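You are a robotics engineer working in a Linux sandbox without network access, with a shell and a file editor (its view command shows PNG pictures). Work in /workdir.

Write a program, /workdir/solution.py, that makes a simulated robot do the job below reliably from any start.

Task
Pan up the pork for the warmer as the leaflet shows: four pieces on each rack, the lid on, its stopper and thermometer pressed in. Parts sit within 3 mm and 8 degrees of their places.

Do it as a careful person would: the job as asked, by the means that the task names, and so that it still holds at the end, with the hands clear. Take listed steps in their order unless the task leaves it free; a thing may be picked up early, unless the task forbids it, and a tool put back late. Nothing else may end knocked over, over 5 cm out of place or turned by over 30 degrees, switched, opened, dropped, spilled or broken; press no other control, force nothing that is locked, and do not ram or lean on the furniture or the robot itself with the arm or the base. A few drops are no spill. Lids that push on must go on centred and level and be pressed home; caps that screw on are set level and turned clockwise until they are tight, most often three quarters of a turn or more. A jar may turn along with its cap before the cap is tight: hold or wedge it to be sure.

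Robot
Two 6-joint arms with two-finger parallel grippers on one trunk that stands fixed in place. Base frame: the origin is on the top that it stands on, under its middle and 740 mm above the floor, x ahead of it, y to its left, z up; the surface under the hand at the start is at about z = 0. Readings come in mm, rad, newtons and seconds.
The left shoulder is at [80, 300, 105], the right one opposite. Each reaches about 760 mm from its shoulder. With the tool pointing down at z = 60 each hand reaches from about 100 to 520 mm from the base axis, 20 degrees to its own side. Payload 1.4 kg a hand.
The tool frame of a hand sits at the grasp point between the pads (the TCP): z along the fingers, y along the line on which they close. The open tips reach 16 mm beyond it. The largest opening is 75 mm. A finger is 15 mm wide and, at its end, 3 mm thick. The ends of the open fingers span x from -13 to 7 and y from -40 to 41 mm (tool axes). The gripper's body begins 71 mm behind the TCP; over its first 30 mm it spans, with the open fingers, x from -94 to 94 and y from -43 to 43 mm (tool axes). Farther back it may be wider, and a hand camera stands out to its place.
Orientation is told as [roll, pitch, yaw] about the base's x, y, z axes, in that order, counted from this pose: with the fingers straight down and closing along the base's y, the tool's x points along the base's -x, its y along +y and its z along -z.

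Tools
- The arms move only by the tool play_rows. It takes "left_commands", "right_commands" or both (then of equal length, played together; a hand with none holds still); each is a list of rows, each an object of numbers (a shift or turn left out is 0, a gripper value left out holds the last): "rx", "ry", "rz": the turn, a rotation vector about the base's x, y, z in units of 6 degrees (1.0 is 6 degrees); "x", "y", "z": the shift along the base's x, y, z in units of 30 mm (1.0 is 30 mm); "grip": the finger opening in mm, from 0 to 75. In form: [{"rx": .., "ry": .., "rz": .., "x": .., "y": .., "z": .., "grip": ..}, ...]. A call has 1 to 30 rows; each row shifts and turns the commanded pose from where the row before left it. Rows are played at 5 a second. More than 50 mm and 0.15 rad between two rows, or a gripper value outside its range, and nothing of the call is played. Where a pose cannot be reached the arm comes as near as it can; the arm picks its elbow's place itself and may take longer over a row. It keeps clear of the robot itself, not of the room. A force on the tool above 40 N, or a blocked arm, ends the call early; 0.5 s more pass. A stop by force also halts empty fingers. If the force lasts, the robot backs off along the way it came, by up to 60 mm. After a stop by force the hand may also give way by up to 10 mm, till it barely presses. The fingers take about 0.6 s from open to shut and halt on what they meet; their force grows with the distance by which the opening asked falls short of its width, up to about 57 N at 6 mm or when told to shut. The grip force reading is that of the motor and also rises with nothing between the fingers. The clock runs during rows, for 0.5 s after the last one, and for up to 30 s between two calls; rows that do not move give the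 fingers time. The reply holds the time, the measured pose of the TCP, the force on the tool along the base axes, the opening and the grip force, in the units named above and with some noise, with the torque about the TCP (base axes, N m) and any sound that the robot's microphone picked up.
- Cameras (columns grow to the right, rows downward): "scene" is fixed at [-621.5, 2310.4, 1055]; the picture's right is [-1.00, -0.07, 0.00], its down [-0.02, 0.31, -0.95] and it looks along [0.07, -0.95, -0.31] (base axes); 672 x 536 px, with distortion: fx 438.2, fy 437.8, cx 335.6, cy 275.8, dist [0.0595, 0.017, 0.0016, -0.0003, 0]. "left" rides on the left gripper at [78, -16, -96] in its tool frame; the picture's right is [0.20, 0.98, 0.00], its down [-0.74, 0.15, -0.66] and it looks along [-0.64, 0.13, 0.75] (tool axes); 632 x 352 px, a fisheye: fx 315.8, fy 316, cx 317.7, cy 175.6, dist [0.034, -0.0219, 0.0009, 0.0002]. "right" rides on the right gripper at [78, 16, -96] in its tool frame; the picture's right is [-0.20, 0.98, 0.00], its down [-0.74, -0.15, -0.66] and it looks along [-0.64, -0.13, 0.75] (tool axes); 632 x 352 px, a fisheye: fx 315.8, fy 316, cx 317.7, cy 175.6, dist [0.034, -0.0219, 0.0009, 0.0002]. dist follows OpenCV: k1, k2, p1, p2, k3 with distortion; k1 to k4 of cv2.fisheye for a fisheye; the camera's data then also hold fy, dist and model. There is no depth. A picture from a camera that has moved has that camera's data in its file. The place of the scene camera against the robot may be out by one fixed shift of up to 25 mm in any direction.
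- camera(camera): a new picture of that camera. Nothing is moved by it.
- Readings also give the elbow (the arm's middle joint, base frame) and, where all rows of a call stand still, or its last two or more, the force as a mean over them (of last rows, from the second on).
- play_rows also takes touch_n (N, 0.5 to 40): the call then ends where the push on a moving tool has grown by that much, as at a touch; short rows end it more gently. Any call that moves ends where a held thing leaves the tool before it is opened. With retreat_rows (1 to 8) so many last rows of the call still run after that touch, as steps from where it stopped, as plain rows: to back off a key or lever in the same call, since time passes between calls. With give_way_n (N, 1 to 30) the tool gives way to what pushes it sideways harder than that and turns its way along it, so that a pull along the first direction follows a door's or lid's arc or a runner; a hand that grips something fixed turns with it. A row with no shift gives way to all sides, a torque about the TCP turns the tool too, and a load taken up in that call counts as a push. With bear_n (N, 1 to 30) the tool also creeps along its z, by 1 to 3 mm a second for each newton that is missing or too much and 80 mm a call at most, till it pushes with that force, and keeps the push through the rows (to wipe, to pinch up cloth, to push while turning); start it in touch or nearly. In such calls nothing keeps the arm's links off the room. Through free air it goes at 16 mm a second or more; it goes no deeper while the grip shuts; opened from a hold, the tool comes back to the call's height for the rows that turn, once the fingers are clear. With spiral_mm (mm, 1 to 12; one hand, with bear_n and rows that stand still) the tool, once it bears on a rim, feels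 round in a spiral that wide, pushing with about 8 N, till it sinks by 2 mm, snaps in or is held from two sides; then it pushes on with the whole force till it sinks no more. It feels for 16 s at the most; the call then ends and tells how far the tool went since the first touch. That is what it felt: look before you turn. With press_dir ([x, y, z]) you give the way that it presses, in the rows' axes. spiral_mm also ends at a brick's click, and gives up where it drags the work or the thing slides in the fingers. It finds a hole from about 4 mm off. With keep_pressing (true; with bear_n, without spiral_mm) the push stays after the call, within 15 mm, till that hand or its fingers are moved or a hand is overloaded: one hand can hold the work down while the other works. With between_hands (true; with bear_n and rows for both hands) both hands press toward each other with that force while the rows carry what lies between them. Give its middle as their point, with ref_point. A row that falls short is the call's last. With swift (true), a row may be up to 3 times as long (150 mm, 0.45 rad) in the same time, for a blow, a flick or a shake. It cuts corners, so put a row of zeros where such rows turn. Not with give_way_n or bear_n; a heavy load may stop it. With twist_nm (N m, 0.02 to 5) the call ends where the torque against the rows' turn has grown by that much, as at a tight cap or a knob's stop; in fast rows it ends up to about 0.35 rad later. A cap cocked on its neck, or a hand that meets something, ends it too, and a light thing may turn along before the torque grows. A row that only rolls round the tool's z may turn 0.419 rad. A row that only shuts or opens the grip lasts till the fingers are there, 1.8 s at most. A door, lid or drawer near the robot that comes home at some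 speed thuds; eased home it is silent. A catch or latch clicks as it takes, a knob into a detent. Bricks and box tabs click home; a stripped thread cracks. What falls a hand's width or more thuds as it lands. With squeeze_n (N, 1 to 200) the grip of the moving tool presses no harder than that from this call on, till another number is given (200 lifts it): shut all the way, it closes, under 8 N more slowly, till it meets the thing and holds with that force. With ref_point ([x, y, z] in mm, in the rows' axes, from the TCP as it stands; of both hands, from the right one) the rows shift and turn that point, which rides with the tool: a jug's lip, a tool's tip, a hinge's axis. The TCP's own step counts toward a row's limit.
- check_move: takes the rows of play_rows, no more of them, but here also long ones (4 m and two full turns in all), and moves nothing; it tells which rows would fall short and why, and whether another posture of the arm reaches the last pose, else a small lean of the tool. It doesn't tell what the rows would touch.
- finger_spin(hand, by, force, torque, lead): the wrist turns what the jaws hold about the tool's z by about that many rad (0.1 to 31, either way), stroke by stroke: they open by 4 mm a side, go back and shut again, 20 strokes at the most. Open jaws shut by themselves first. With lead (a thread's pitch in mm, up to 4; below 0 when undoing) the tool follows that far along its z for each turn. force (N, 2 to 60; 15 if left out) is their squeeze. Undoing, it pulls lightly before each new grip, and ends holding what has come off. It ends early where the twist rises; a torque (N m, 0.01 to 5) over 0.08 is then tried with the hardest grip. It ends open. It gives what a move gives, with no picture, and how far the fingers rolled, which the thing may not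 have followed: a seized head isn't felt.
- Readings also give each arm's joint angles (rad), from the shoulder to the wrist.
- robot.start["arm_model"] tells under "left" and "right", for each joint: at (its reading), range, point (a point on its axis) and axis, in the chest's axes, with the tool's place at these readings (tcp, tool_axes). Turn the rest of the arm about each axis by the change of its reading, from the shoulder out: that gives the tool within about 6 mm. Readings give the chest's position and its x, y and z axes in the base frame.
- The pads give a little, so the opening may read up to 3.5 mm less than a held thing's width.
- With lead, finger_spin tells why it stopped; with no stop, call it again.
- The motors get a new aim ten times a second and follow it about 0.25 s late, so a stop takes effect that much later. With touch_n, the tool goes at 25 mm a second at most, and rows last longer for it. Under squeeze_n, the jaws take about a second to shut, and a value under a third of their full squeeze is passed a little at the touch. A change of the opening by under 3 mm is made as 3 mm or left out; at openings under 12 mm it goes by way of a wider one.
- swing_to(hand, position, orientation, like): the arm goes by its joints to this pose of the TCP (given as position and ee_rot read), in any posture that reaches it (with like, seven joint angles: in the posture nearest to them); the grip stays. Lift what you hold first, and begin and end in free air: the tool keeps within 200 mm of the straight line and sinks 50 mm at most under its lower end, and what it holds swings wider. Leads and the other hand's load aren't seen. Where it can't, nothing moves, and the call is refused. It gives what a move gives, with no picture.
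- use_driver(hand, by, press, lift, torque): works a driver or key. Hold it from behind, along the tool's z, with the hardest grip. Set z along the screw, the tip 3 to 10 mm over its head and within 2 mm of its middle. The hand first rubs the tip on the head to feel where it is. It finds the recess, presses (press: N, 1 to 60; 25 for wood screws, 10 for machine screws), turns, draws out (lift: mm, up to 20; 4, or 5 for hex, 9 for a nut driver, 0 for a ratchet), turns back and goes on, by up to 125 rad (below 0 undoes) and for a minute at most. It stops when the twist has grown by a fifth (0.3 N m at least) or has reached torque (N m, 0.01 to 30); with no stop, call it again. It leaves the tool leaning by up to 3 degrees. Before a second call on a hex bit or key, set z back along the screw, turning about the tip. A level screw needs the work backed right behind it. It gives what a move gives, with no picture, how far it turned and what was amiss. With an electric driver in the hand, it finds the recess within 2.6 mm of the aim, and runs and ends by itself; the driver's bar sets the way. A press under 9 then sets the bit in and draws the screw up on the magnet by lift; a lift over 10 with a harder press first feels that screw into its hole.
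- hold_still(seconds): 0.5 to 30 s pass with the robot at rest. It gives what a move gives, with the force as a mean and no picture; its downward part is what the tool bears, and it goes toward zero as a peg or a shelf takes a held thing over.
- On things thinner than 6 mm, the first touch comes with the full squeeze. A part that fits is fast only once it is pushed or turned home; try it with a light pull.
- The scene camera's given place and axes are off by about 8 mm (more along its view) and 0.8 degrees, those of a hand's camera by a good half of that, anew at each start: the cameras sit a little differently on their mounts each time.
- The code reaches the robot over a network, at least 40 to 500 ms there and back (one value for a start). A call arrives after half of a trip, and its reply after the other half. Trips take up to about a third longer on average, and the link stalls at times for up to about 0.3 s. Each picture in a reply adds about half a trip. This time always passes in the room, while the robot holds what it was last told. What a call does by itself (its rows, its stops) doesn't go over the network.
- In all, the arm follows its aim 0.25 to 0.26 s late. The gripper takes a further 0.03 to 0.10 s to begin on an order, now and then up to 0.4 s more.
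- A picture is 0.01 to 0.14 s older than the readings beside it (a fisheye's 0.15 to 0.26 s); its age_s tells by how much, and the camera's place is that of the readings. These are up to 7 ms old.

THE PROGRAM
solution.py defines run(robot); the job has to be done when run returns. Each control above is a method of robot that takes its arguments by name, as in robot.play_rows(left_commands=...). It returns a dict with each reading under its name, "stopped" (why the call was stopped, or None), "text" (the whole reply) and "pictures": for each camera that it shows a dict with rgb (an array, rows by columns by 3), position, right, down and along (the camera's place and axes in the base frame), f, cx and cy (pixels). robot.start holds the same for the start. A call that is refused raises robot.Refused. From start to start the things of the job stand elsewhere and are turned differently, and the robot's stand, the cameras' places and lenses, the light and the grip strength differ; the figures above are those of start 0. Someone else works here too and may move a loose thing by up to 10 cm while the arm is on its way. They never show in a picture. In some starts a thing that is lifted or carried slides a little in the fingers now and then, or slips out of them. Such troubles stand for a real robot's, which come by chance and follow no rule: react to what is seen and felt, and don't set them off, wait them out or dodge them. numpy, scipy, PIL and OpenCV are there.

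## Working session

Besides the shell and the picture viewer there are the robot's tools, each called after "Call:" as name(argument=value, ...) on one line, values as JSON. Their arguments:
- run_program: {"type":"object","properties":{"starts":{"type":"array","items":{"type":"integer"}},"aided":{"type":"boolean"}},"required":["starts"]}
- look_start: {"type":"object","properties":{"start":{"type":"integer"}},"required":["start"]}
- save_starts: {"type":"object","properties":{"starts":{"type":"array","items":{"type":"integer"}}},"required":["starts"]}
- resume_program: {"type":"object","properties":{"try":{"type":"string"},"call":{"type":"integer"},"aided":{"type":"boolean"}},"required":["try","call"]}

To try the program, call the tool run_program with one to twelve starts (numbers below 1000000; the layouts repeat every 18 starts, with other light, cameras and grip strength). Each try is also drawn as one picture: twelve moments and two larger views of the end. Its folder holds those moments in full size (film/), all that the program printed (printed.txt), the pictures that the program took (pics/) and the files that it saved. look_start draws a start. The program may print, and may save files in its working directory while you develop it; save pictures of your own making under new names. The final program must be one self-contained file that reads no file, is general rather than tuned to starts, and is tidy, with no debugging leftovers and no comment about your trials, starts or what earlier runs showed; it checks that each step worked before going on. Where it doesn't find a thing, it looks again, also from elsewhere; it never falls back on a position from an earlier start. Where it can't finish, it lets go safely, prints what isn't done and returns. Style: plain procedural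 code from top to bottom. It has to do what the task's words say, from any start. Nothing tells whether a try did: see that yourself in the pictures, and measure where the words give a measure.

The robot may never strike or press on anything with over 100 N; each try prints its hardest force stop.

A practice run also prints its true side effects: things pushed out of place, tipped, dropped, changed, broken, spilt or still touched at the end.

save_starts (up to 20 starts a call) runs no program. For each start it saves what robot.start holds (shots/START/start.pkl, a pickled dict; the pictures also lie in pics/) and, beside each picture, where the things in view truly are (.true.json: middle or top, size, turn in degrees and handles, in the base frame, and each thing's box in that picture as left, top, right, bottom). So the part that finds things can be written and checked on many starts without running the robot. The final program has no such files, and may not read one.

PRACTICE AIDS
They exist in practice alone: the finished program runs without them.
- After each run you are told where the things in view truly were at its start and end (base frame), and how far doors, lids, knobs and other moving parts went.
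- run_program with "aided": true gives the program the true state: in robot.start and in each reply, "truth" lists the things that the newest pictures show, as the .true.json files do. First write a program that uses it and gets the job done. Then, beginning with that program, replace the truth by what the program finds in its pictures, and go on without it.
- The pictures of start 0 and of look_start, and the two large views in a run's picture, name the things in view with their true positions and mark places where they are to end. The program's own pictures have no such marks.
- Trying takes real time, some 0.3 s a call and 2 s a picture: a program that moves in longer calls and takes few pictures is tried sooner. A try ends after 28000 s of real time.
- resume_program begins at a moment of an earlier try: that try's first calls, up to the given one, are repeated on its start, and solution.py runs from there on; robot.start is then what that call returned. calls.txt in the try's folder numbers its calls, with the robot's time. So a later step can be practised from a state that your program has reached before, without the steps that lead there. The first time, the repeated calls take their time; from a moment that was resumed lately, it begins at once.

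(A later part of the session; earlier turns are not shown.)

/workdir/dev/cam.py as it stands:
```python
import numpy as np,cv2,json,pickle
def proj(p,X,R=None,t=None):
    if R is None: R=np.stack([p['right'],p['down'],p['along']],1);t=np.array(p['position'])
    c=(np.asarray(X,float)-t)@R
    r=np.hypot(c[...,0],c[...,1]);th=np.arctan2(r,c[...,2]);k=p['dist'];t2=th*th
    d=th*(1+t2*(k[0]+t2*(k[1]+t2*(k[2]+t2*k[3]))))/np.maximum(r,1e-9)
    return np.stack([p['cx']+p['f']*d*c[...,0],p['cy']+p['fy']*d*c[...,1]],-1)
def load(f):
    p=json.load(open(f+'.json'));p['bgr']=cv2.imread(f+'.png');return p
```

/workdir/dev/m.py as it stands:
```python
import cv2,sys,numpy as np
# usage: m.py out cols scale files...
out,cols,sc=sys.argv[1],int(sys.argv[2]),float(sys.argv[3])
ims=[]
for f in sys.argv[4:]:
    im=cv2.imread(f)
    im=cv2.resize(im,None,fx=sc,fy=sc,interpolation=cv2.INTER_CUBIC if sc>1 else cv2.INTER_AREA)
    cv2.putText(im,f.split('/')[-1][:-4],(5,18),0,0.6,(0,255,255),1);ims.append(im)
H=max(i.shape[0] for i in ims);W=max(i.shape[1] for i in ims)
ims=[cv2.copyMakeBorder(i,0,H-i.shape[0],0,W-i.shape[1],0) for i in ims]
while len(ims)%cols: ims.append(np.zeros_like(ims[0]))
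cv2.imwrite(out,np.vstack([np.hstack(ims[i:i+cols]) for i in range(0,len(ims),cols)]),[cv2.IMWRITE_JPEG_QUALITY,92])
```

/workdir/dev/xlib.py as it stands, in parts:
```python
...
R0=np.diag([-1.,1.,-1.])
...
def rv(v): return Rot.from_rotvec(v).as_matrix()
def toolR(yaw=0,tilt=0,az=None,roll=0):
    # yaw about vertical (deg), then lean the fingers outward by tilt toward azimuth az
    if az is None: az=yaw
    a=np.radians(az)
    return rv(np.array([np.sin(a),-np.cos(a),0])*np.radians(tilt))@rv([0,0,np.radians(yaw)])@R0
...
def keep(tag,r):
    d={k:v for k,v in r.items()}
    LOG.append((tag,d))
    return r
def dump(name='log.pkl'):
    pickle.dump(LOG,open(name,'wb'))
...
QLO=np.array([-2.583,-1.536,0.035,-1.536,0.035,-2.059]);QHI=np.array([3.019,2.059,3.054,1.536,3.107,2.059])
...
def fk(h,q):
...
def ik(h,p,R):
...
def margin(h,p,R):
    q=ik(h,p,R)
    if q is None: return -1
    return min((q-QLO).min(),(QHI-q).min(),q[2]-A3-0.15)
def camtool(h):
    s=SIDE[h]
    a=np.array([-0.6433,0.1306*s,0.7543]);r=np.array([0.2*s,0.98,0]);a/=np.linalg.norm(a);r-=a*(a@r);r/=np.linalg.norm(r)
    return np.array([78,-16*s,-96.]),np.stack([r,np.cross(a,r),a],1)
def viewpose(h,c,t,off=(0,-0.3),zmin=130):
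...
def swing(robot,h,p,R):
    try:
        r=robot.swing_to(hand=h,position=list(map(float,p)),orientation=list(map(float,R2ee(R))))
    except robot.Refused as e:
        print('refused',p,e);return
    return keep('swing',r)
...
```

View /workdir/v/a.jpg

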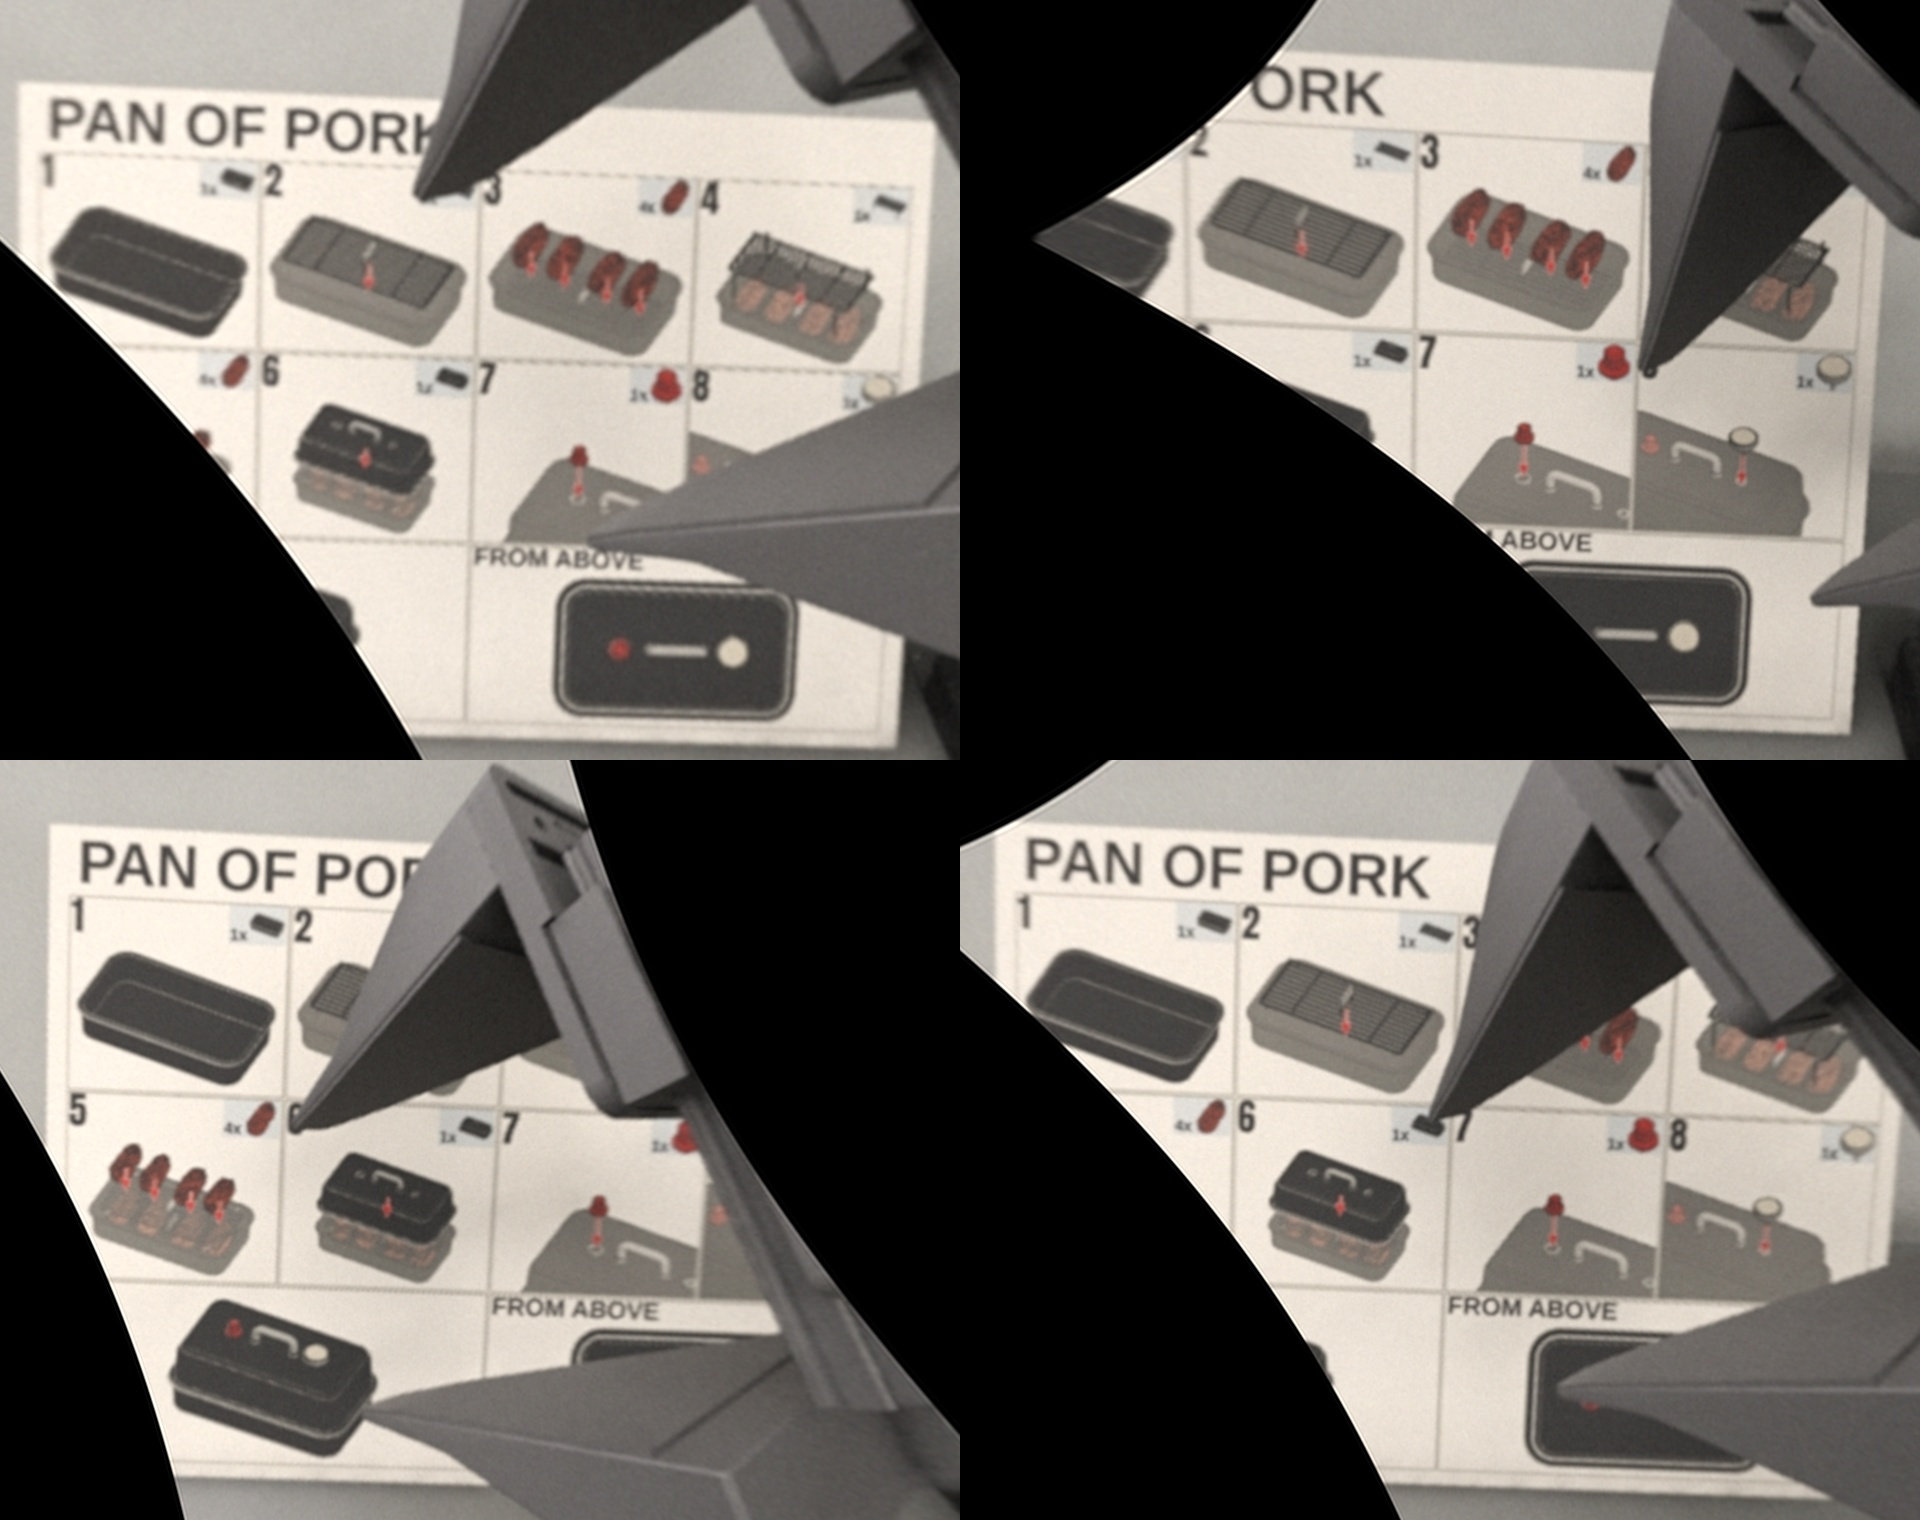

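View /workdir/v/b.jpg

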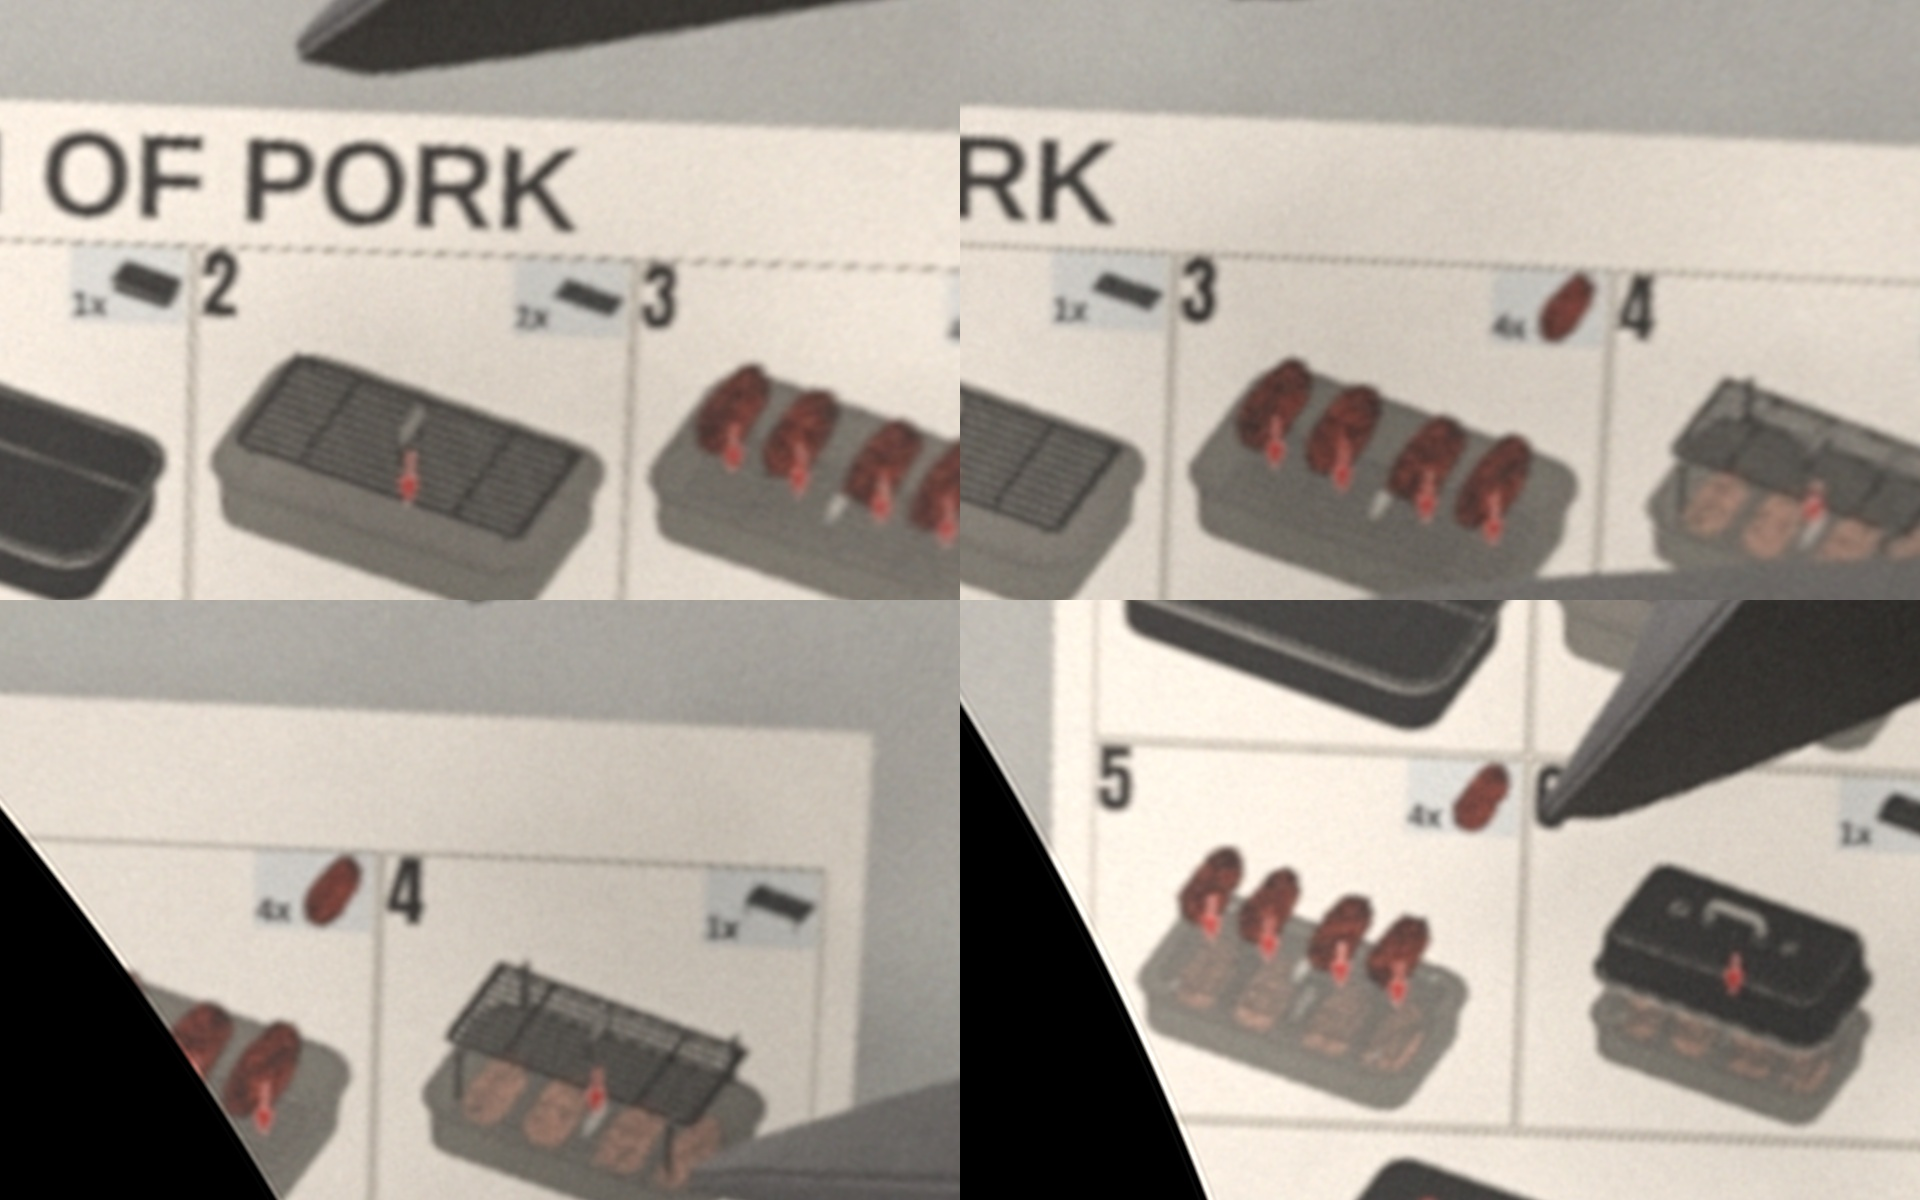

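View /workdir/runs/003_start4/film.png

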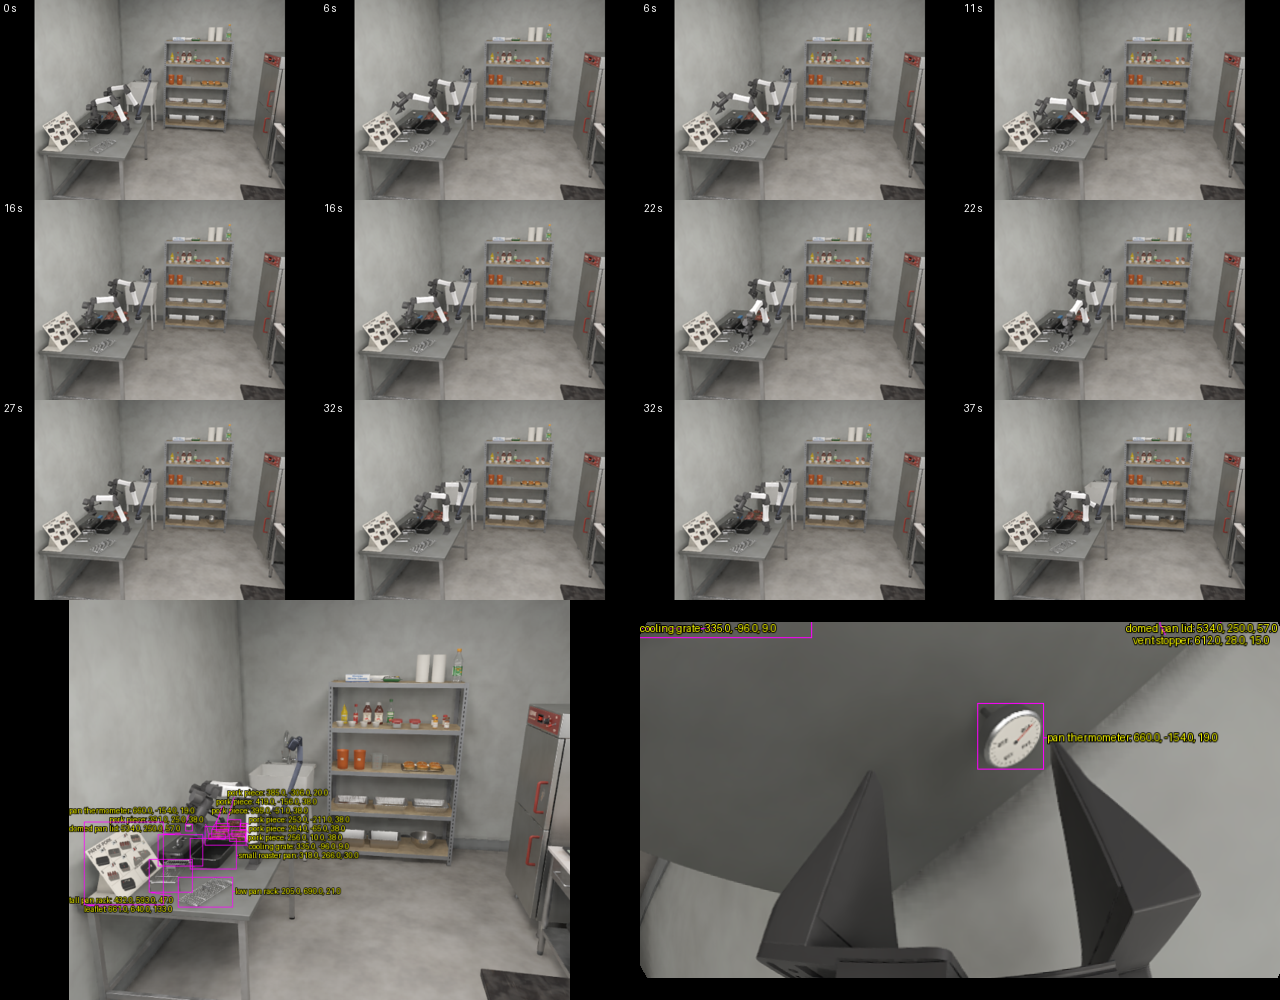

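```bash
cd /workdir; ls runs/003_start4/film; head -20 runs/003_start4/calls.txt; python3 -c "
import pickle
L=pickle.load(open('runs/003_start4/log.pkl','rb'))
for t,d in L[3:5]:
    print(t,d.keys(),d['text']); print(str(d.get('truth'))[:600])
"
```

```text
00_0s.png
01_6s.png
02_6s.png
03_11s.png
04_16s.png
05_16s.png
06_22s.png
07_22s.png
08_27s.png
09_32s.png
10_32s.png
11_37s.png
1 1.1 s swing_to
2 2.3 s swing_to
3 3.9 s swing_to
4 4.2 s camera
5 5.6 s swing_to
6 5.9 s camera
7 7.3 s swing_to
8 7.7 s camera
9 9.0 s swing_to
10 9.3 s camera
11 10.8 s swing_to
12 11.2 s camera
13 12.5 s swing_to
14 12.8 s camera
15 14.2 s swing_to
16 14.6 s camera
17 16.1 s swing_to
18 16.4 s camera
19 18.1 s swing_to
20 18.4 s camera
swing dict_keys(['stopped', 'text', 'clock', 'left_position', 'left_ee_rot', 'left_wrist_force', 'left_ft_torque', 'left_grip_width', 'left_grip_force', 'left_joint angles', 'left_elbow', 'right_position', 'right_ee_rot', 'right_wrist_force', 'right_ft_torque', 'right_grip_width', 'right_grip_force', 'right_joint angles', 'right_elbow', 'chest position', 'chest axes', 'truth', 'pictures']) clock: 3.9
left_position: [504.7, 596.6, 266.0]
left_ee_rot: [0.757, 0.08, -0.843]
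left_wrist_force: [-2.6, -1.7, -1.9]
left_ft_torque: [-0.03, -0.03, 0.05]
left_grip_width: 75.0
left_grip_force: 0.0
left_joint angles: [-0.429, 0.548, 0.0, 0.82, 1.051, 1.833, -1.403]
left_elbow: [202.8, 365.0, 329.9]
right_position: [398.7, -299.0, 234.2]
right_ee_rot: [0.002, -0.361, 0.002]
right_wrist_force: [-0.8, 0.3, -1.0]
right_ft_torque: [0.0, 0.0, -0.02]
right_grip_width: 75.0
right_grip_force: 0.0
right_joint angles: [0.002, 0.182, 0.0, 1.178, 1.419, 1.569, 0.0]
right_elbow: [127.9, -300.0, 365.0]
chest position: [-0.1, -0.1, 105.0]
chest axes: [[1.0, 0.0001, 0.0], [-0.0001, 1.0, 0.0], [0.0, 0.0, 1.0]]
[{'name': 'small roaster pan', 'centre': [318.0, 266.0, 30.0], 'size': [316.0, 184.0, 60.0], 'yaw': -92.0, 'tilt': 0, 'foot_top_z': [0.0, 60.0]}, {'name': 'low pan rack', 'centre': [205.0, 690.0, 21.0], 'size': [272.0, 125.0, 41.0], 'yaw': -110.0, 'tilt': 0, 'foot_top_z': [0.0, 41.0]}, {'name': 'tall pan rack', 'centre': [432.0, 593.0, 47.0], 'size': [272.0, 152.0, 93.0], 'yaw': -82.0, 'tilt': 0, 'foot_top_z': [0.0, 93.0]}, {'name': 'pork piece', 'centre': [256.0, 10.0, 38.0], 'size': [101.0, 44.0, 40.0], 'yaw': 9.0, 'tilt': 0, 'foot_top_z': [18.0, 58.0]}, {'name': 'pork piece', 'centre': [264
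cam dict_keys(['stopped', 'text', 'taken', 'truth', 'pictures']) taken
[{'name': 'small roaster pan', 'centre': [318.0, 266.0, 30.0], 'size': [316.0, 184.0, 60.0], 'yaw': -92.0, 'tilt': 0, 'foot_top_z': [0.0, 60.0]}, {'name': 'low pan rack', 'centre': [205.0, 690.0, 21.0], 'size': [272.0, 125.0, 41.0], 'yaw': -110.0, 'tilt': 0, 'foot_top_z': [0.0, 41.0]}, {'name': 'tall pan rack', 'centre': [432.0, 593.0, 47.0], 'size': [272.0, 152.0, 93.0], 'yaw': -82.0, 'tilt': 0, 'foot_top_z': [0.0, 93.0]}, {'name': 'pork piece', 'centre': [256.0, 10.0, 38.0], 'size': [101.0, 44.0, 40.0], 'yaw': 9.0, 'tilt': 0, 'foot_top_z': [18.0, 58.0]}, {'name': 'pork piece', 'centre': [264
```

```bash
cd /workdir; cat >> dev/xlib.py <<'E'
def randview(h,rng,target,dlo,dhi,zmin=170,n=20000,ok=None):
    pc,Rc=camtool(h)
    for _ in range(n):
        q=rng.uniform(QLO+0.05,QHI-0.05);q[0]=rng.uniform(-1.5,1.2)*1;q[1]=rng.uniform(-0.7,1.2);q[2]=rng.uniform(0.45,2.3)
        p,R=fk(h,q);c=p+R@pc
        if min(p[2],c[2]-20,(p+R@[-44,0,-166])[2]-40)<zmin or p[2]>400 or p[0]<120 or c[0]<120 or p[0]>600: continue
        if R[2,2]>0.1: continue
        d=(R@Rc).T@(np.array(target)-c);D=np.linalg.norm(d)
        if not dlo<D<dhi or d[2]<0: continue
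        if abs(np.arctan2(d[0],d[2]))>0.45 or not -0.4<np.arctan2(d[1],d[2])<-0.1: continue
        if ok and not ok(p,R,c): continue
        return p,R
def shot(robot,h,p,R):
    r=swing(robot,h,p,R)
    if r is None: return
    robot.hold_still(seconds=0.5)
    return keep('cam',robot.camera(camera=h))
def tour(h,V,q):
    V=list(V);out=[]
    while V:
        i=int(np.argmin([np.abs(ik(h,*v)-q).sum() for v in V]));v=V.pop(i);q=ik(h,*v);out.append(v)
    return out
E
cat > dev/e2.py <<'E'
def run(robot):
    keep('start',robot.start)
    T={t['name']:np.array(t['centre']) for t in robot.start['truth']}
    swing(robot,'left',(400,300,230),toolR(0,20))
    swing(robot,'right',(300,-400,230),toolR(-20,20))
    rng=np.random.default_rng(1)
    V=[]
    while len(V)<45:
        v=randview('left',rng,T['leaflet'],250,560,zmin=150,ok=lambda p,R,c:p[1]>100)
        if v: V.append(v)
    V=tour('left',V,ik('left',(400,300,230),toolR(0,20)))
    for v in V: shot(robot,'left',*v)
    # the right gripper from several sides
    shot(robot,'left',(300,300,230),toolR(0,20))
    v=viewpose('left',(330,130,300),(330,-150,290),off=(0,-0.3))
    for t,roll in((40,0),(40,90),(40,-90),(90,0),(90,90),(90,-90)):
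        R=toolR(0,t)@rv([0,0,np.radians(roll)])
        swing(robot,'right',np.array([330,-200,300])+R@[30,0,90],R)
        shot(robot,'left',*v)
    dump()
if __name__=='__main__':
    v=viewpose('left',(330,130,300),(330,-150,290),off=(0,-0.3));print(v)
    for t,roll in((40,0),(40,90),(40,-90),(90,0),(90,90),(90,-90)):
        R=toolR(0,t)@rv([0,0,np.radians(roll)])
        print(margin('right',np.array([330,-200,300])+R@[30,0,90],R))
E
cat dev/xlib.py dev/e2.py > solution.py; python3 solution.py
```

```text
(array([313.77574694,   9.0158597 , 325.60490985]), array([[ 0.60607209,  0.77116081,  0.19490413],
       [ 0.42055141, -0.10268985, -0.90143846],
       [-0.67513934,  0.6283039 , -0.38655022]]))
0.608164351594072
0.19843668590082553
0.6220598349771387
0.651506701110891
0.4882036732051036
0.4882036732051038
```

Call:
run_program(starts=[4,11], aided=true)

```text
start 4: the program ran to its end; ended at 178 s after 162 calls; force stops 0; side effects: none; picture: runs/004_start4/film.png
truly, at the start (base frame, mm): small roaster pan middle [318.0, 266.0, 30.0], turned -92.0 degrees; low pan rack middle [205.0, 690.0, 21.0], turned -110.0 degrees; tall pan rack middle [432.0, 593.0, 47.0], turned -82.0 degrees; pork piece middle [256.0, 10.0, 38.0], turned 9.0 degrees; pork piece middle [264.0, -65.0, 38.0], turned 2.0 degrees; pork piece middle [158.0, -42.0, 20.0], turned -90.0 degrees; pork piece middle [253.0, -211.0, 38.0], turned -179.0 degrees; pork piece middle [391.0, 25.0, 38.0], turned 3.0 degrees; pork piece middle [399.0, -51.0, 38.0], turned 10.0 degrees; pork piece middle [419.0, -156.0, 38.0], turned 151.0 degrees; pork piece middle [385.0, -306.0, 20.0], turned -8.0 degrees; domed pan lid middle [534.0, 250.0, 57.0], turned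 -93.0 degrees; vent stopper middle [612.0, 28.0, 15.0], turned -97.0 degrees; pan thermometer middle [660.0, -154.0, 19.0], turned -102.0 degrees; cooling grate middle [335.0, -96.0, 9.0], turned -84.0 degrees; leaflet middle [661.0, 640.0, 133.0], turned -90.0 degrees
truly, at the end (base frame, mm): small roaster pan middle [318.0, 266.0, 30.0], turned -92.0 degrees; low pan rack middle [205.0, 690.0, 21.0], turned -110.0 degrees; tall pan rack middle [432.0, 593.0, 47.0], turned -82.0 degrees; pork piece middle [256.0, 10.0, 38.0], turned 9.0 degrees; pork piece middle [264.0, -65.0, 38.0], turned 2.0 degrees; pork piece middle [158.0, -42.0, 20.0], turned -90.0 degrees; pork piece middle [253.0, -211.0, 38.0], turned -179.0 degrees; pork piece middle [391.0, 25.0, 38.0], turned 3.0 degrees; pork piece middle [399.0, -51.0, 38.0], turned 10.0 degrees; pork piece middle [419.0, -156.0, 38.0], turned 151.0 degrees; pork piece middle [385.0, -306.0, 20.0], turned -8.0 degrees; domed pan lid middle [534.0, 250.0, 57.0], turned -93.0 degrees; vent stopper middle [612.0, 28.0, 15.0], turned -97.0 degrees; pan thermometer middle [660.0, -154.0, 19.0], turned -102.0 degrees; cooling grate middle [335.0, -96.0, 9.0], turned -84.0 degrees
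refused [596.03800469 412.3682049  220.88288026] it found no way there; nothing moved
solution.py:121: UserWarning: Gimbal lock detected. Setting third angle to zero since it is not possible to uniquely determine all angles.
  swing(robot,'right',np.array([330,-200,300])+R@[30,0,90],R)

start 11: the program ran to its end; ended at 186 s after 164 calls; force stops 0; side effects: none; picture: runs/004_start11/film.png
truly, at the start (base frame, mm): small roaster pan middle [175.0, -4.0, 30.0], turned 96.0 degrees; low pan rack middle [227.0, 361.0, 21.0], turned -82.0 degrees; tall pan rack middle [446.0, 297.0, 47.0], turned -84.0 degrees; pork piece middle [285.0, -607.0, 20.0], turned -32.0 degrees; pork piece middle [194.0, -258.0, 32.0], turned 10.0 degrees; pork piece middle [600.0, -453.0, 20.0], turned -122.0 degrees; pork piece middle [274.0, -514.0, 38.0], turned -2.0 degrees; pork piece middle [410.0, -286.0, 38.0], turned -3.0 degrees; pork piece middle [257.0, -371.0, 38.0], turned 177.0 degrees; pork piece middle [453.0, -161.0, 20.0], turned -126.0 degrees; pork piece middle [456.0, -587.0, 29.0], turned -89.0 degrees; domed pan lid middle [637.0, -63.0, 57.0], turned 77.0 degrees; vent stopper middle [359.0, -217.0, 15.0], turned -55.0 degrees; pan thermometer middle [605.0, -285.0, 19.0], turned 43.0 degrees; cooling grate middle [342.0, -400.0, 9.0], turned -90.0 degrees; leaflet middle [655.0, 344.0, 133.0], turned -90.0 degrees
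truly, at the end (base frame, mm): small roaster pan middle [175.0, -4.0, 30.0], turned 96.0 degrees; low pan rack middle [227.0, 361.0, 21.0], turned -82.0 degrees; tall pan rack middle [446.0, 297.0, 47.0], turned -84.0 degrees; pork piece middle [285.0, -607.0, 20.0], turned -32.0 degrees; pork piece middle [194.0, -258.0, 32.0], turned 10.0 degrees; pork piece middle [600.0, -453.0, 20.0], turned -122.0 degrees; pork piece middle [274.0, -514.0, 38.0], turned -2.0 degrees; pork piece middle [410.0, -286.0, 38.0], turned -3.0 degrees; pork piece middle [257.0, -371.0, 38.0], turned 177.0 degrees; pork piece middle [453.0, -161.0, 20.0], turned -126.0 degrees; pork piece middle [456.0, -587.0, 29.0], turned -89.0 degrees; domed pan lid middle [637.0, -63.0, 57.0], turned 77.0 degrees; vent stopper middle [359.0, -217.0, 15.0], turned -55.0 degrees; pan thermometer middle [605.0, -285.0, 19.0], turned 43.0 degrees; cooling grate middle [342.0, -400.0, 9.0], turned -90.0 degrees
solution.py:121: UserWarning: Gimbal lock detected. Setting third angle to zero since it is not possible to uniquely determine all angles.
  swing(robot,'right',np.array([330,-200,300])+R@[30,0,90],R)
```

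```bash
cd /workdir; python3 dev/m.py v/a.jpg 3 1 $(ls runs/004_start11/pics/*.png | tail -6); df -h . | tail -1; du -sh runs
```

```text
/dev/vda        252G  1.5G   80G   2% /
139M	runs
```

View /workdir/v/a.jpg

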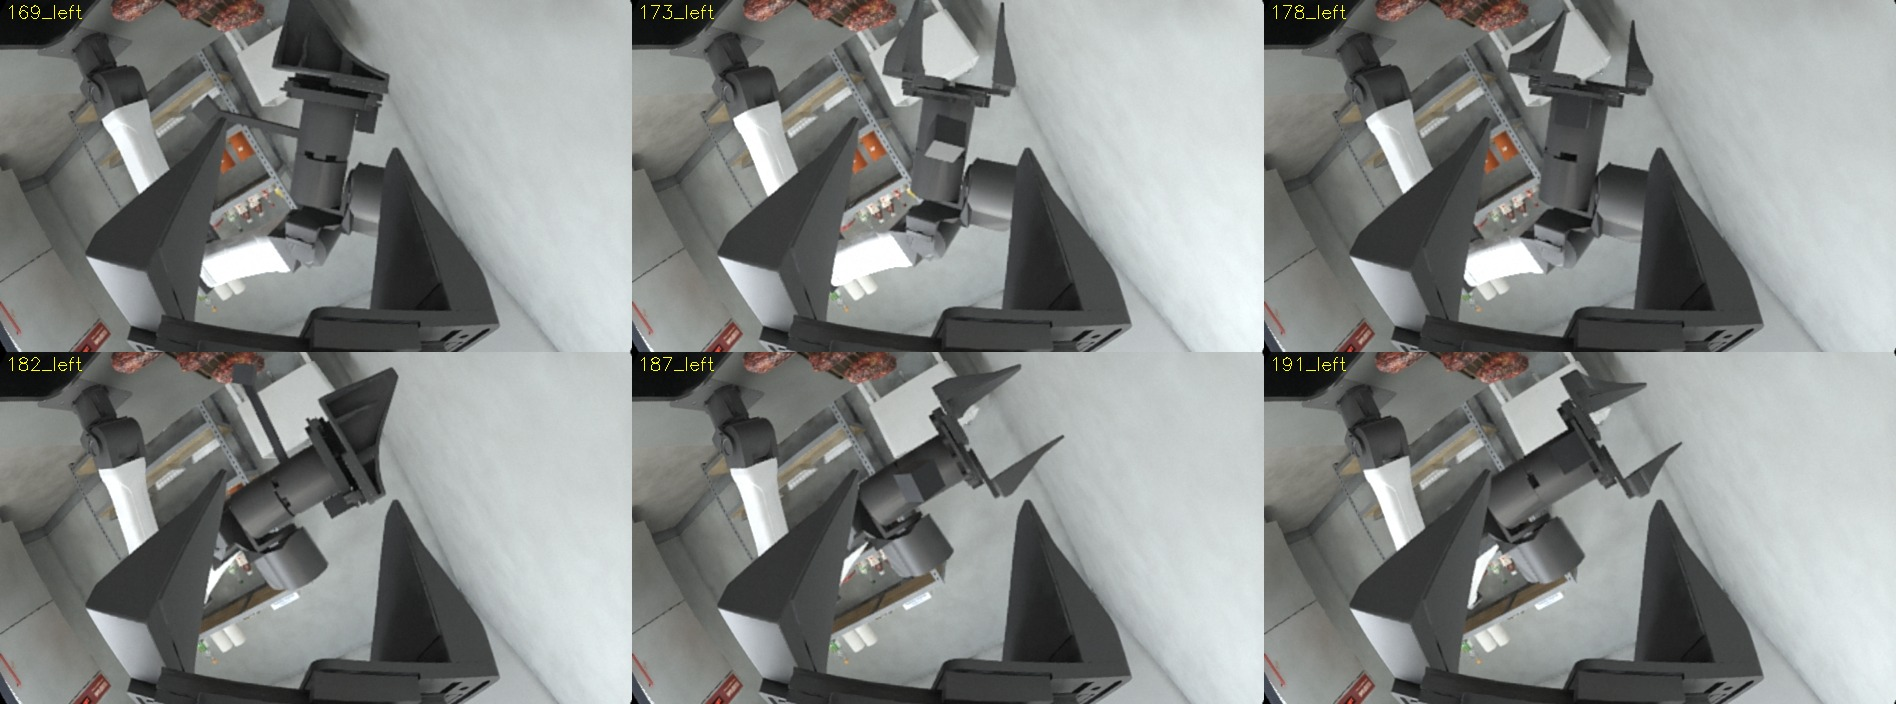

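```bash
cd /workdir; cat > dev/lcal.py <<'E'
import sys;sys.path.insert(0,'dev')
from cam import *
from xlib import *
from scipy.optimize import least_squares
np.set_printoptions(precision=2,suppress=True,linewidth=200)
S=2;U0,V0=225,180
uu,vv=np.meshgrid(np.arange(-U0,U0,1/S),np.arange(-V0,V0,1/S))
def frame(t):
    a=np.radians(t['yaw']);ex=np.array([np.cos(a),np.sin(a),0]);back=np.array([-np.sin(a),np.cos(a),0])
    up=back*193+[0,0,265];up/=np.linalg.norm(up)
    return np.array(t['centre']),np.stack([ex,-up,np.cross(ex,-up)],1)
def views(run):
    L=pickle.load(open(run+'/log.pkl','rb'));out=[]
    lf=[t for t in L[0][1]['truth'] if t['name']=='leaflet'][0];prev=None;pprev=None
    for tag,d in L:
        if tag in('swing','start'): pprev=prev;prev=d
        if tag=='cam' and 'left' in d['pictures']:
            p=d['pictures']['left'];R=np.stack([p['right'],p['down'],p['along']],1);R=Rot.from_matrix(R).as_matrix()
            out.append(dict(p=p,R0=R,t0=np.array(p['position']),R=R,t=np.array(p['position']),q=np.array(prev['left_joint angles']),qprev=np.array(pprev['left_joint angles']),F=frame(lf),run=run))
    g=np.array([v['p']['rgb'].astype(np.float32).mean(2) for v in out])
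    m=(np.percentile(g,90,axis=0)<150)&(g.std(0)<32)
    m=cv2.dilate(m.astype(np.uint8),np.ones((7,7)))
    for v in out: v['mask']=1-m
    return out
def W(v,P): return v['F'][0]+P@v['F'][1][:,:2].T
def rect(v):
    m=proj(v['p'],W(v,np.stack([uu,vv],-1)),v['R'],v['t']).astype(np.float32)
    return cv2.remap(v['p']['rgb'],m,None,cv2.INTER_CUBIC),cv2.remap(v['mask'],m,None,cv2.INTER_NEAREST)
def pnp(v,P,px):
    X=W(v,P)
    f=lambda x:(proj(v['p'],X,rv(x[:3])@v['R'],v['t']+x[3:]*300)-px).ravel()
    r=least_squares(f,np.zeros(6),loss='soft_l1',f_scale=0.3)
    v['R'],v['t']=rv(r.x[:3])@v['R'],v['t']+r.x[3:]*300
    return np.median(np.abs(r.fun))
gray=lambda im:cv2.cvtColor(im,cv2.COLOR_RGB2GRAY)
if __name__=='__main__':
    V=views('runs/003_start4')[:9]+views('runs/004_start4')[:-7]+views('runs/004_start11')[:-7]
    A=views('runs/004_start4')
    for v in V[:9]: v['mask']=A[0]['mask']
    cv2.imwrite('v/mask.png',A[0]['mask']*255)
    sift=cv2.SIFT_create(contrastThreshold=0.02)
    T,M=rect(V[0])
    for it in range(2):
        k0,d0=sift.detectAndCompute(gray(T),M)
        acc=np.zeros(T.shape);w=np.zeros(M.shape)
        for v in V:
            if not v.get('ok'):
                im,m=rect(v);k,d=sift.detectAndCompute(gray(im),m)
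                if d is None or len(k)<10: continue
                mm=[a for a,b in cv2.BFMatcher().knnMatch(d,d0,k=2) if a.distance<0.8*b.distance]
                if len(mm)<12: continue
                a=np.array([k[x.queryIdx].pt for x in mm]);b=np.array([k0[x.trainIdx].pt for x in mm])
                H,inl=cv2.findHomography(a,b,cv2.RANSAC,4);inl=inl.ravel()>0
                if inl.sum()<12: continue
                px=proj(v['p'],W(v,a[inl]/S-[U0,V0]),v['R'],v['t']);pnp(v,b[inl]/S-[U0,V0],px);v['ok']=True
            im,m=rect(v);ww=m/np.linalg.norm(v['t']-v['F'][0])**4;acc+=im*ww[...,None];w+=ww
        T=(acc/np.maximum(w,1e-30)[...,None]).astype(np.uint8);M=(w>0).astype(np.uint8)
        print(sum(v.get('ok',0) for v in V),len(V))
    V=[v for v in V if v.get('ok')]
    cv2.imwrite('v/T.png',T[...,::-1]);pickle.dump((V,T),open('dev/lcal.pkl','wb'))
E
time python3 dev/lcal.py; python3 dev/m.py v/a.jpg 2 1 v/T.png v/mask.png
```

```text
97 98
98 98
real	0m24.505s
user	0m26.846s
sys	0m2.787s
```

View /workdir/v/a.jpg

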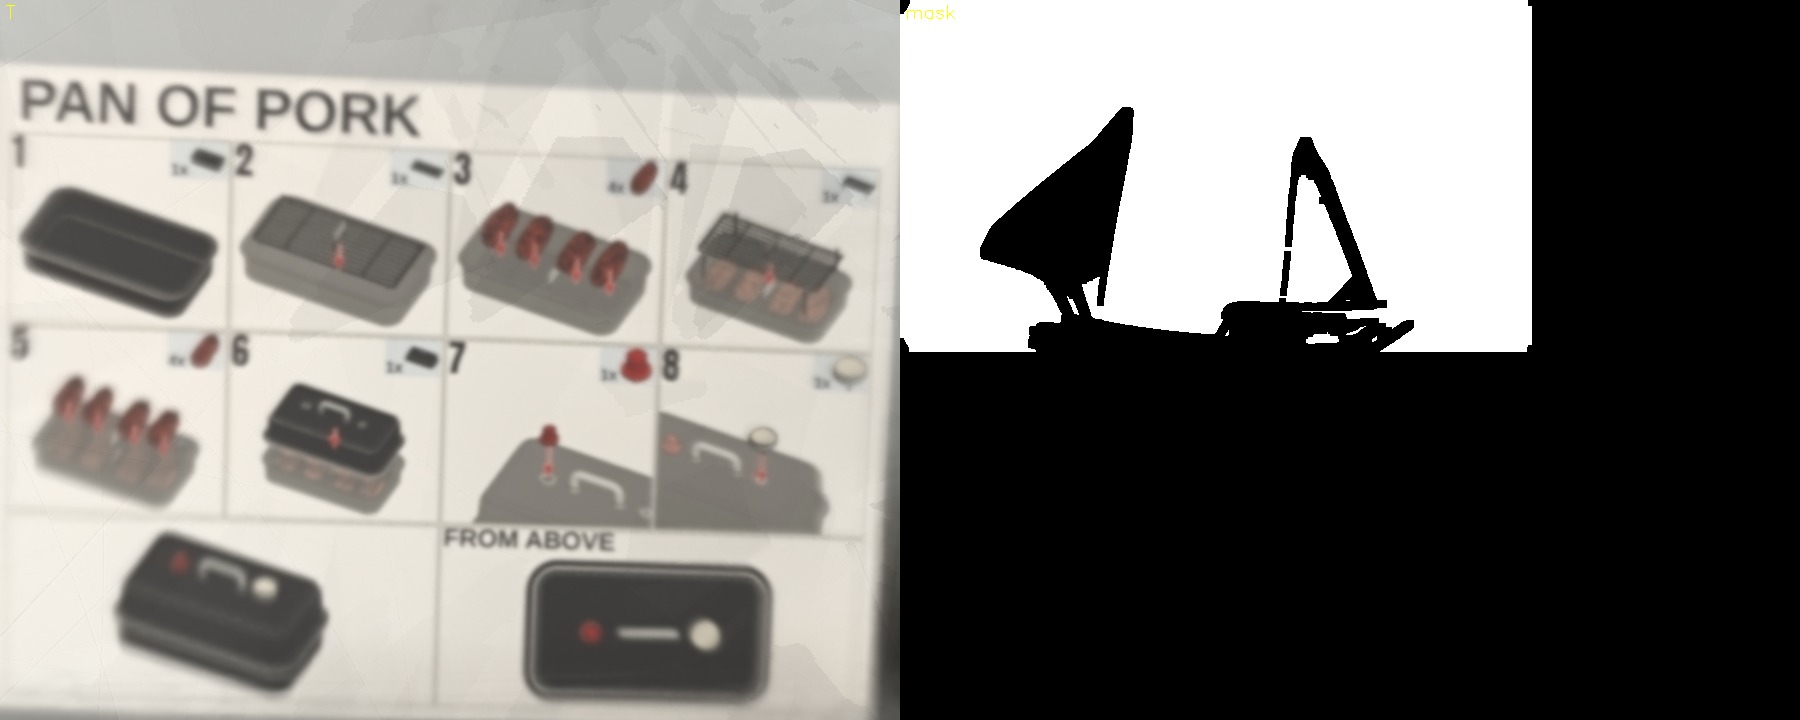

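```bash
cd /workdir; cat > dev/lcal2.py <<'E'
import sys;sys.path.insert(0,'dev')
from lcal import *
from scipy.sparse import lil_matrix
V,T=pickle.load(open('dev/lcal.pkl','rb'))
m=np.ones((352,632),np.uint8)
cv2.fillPoly(m,[np.array([(220,105),(238,105),(205,315),(315,330),(325,300),(380,298),(395,135),(412,135),(470,220),(525,290),(525,352),(120,352),(120,300),(75,255),(95,215)])],0)
m=cv2.erode(m,np.ones((13,13)))
for v in V: v['mask']=m.copy()
def mosaic(pw=6):
    acc=np.zeros(T.shape);w=np.zeros(T.shape[:2])
    X=np.stack([uu,vv],-1)
    for v in V:
        im,m=rect(v);ww=cv2.blur(cv2.erode(m,np.ones((9,9))).astype(float),(9,9))/(np.linalg.norm(v['t']-W(v,X),axis=-1)/200)**pw;acc+=im*ww[...,None];w+=ww
    return (acc/np.maximum(w,1e-30)[...,None]).astype(np.uint8)
for it in range(4):
    T=mosaic();g=gray(T).astype(np.float32)
    mk=np.zeros(g.shape,np.uint8);mk[100 if it==0 else 50:690,30:-40]=1
    pts=cv2.goodFeaturesToTrack(cv2.GaussianBlur(g,(0,0),2),150,0.02,25,mask=mk,blockSize=11).reshape(-1,2).astype(int)
    obs=[];r=16;s=8
    for i,v in enumerate(V):
        im,m=rect(v);im=gray(im).astype(np.float32)
        for j,(x,y) in enumerate(pts):
            if min(x,y)<r+s or x+r+s>=g.shape[1] or y+r+s>=g.shape[0] or m[y-r-4:y+r+4,x-r-4:x+r+4].min()==0: continue
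            c=cv2.matchTemplate(im[y-r-s:y+r+s+1,x-r-s:x+r+s+1],g[y-r:y+r+1,x-r:x+r+1],cv2.TM_CCOEFF_NORMED)
            b,a=np.unravel_index(c.argmax(),c.shape)
            if c.max()<0.85 or min(a,b)==0 or max(a,b)==2*s: continue
            H=np.array([[c[b,a+1]+c[b,a-1]-2*c[b,a],(c[b+1,a+1]+c[b-1,a-1]-c[b+1,a-1]-c[b-1,a+1])/4],[0,c[b+1,a]+c[b-1,a]-2*c[b,a]]]);H[1,0]=H[0,1]
            d=-np.linalg.solve(H,[(c[b,a+1]-c[b,a-1])/2,(c[b+1,a]-c[b-1,a])/2])
            if np.abs(d).max()>1.5: continue
            P=(np.array([x+a-s,y+b-s])+d)/S-[U0,V0]
            obs.append((i,j,*proj(v['p'],W(v,P),v['R'],v['t'])))
    obs=np.array(obs);I,J=obs[:,0].astype(int),obs[:,1].astype(int);P=pts/S-[U0,V0];P0=P.copy()
    def solve(Hm):
        Q=np.c_[P0,np.ones(len(P0))]@Hm.T;Q=Q[:,:2]/Q[:,2:];res=[]
        for i,v in enumerate(V):
            k=I==i
            if k.sum()<8: continue
            X=W(v,Q[J[k]])
            for _ in range(3):
                f=lambda x:(proj(v['p'],X,rv(x[:3])@v['R'],v['t']+x[3:]*300)-obs[k,2:]).ravel()
                f0=f(np.zeros(6));Jm=np.stack([(f(e*1e-5)-f0)/1e-5 for e in np.eye(6)],1);w=1/(1+(f0/0.7)**2)**.5
                x=np.linalg.lstsq(Jm*w[:,None],-f0*w,rcond=None)[0];v['R'],v['t']=rv(x[:3])@v['R'],v['t']+x[3:]*300
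            res.append(f(np.zeros(6)));v['n']=k.sum();v['rms']=np.median(np.abs(res[-1]));v['info']=Jm.T@Jm
        return np.concatenate(res)
    Hf=lambda x:np.array([[1,x[0],0],[0,1+x[1],0],[x[2]/300,x[3]/300,1]])
    x=np.zeros(4)
    for _ in range(3):
        solve(Hf(x));f0=solve(Hf(x));Jm=np.stack([(solve(Hf(x+e*1e-3))-f0)/1e-3 for e in np.eye(4)],1);w=1/(1+(f0/0.5)**2)**.5
        x+=np.linalg.lstsq(Jm*w[:,None],-f0*w,rcond=None)[0]
    f0=solve(Hf(x));print(it,len(obs),x*100,np.median(np.abs(f0)))
    if it==0:
        a=np.radians(-2.0);c,s_=np.cos(a),np.sin(a)
        for _ in range(2):solve(np.array([[c,-s_,0],[s_,c,-14],[0,0,1]])@np.diag([.95,.95,1])@Hf(x))
T=mosaic(8)
cv2.imwrite('v/T.png',T[...,::-1]);pickle.dump((V,T),open('dev/lcal2.pkl','wb'))
E
time python3 dev/lcal2.py;python3 dev/m.py v/a.jpg 1 2 v/T.png
```

```text
0 9175 [-0.31  0.34 -1.66 -2.21] 0.12863288849708
1 9220 [-0.07 -0.02 -0.17 -0.19] 0.07800592849196164
2 9205 [-0.01 -0.03  0.01 -0.02] 0.06282758179730052
3 9194 [-0.01 -0.02  0.01 -0.02] 0.05988277090720828
real	1m8.388s
user	1m7.119s
sys	0m7.176s
```

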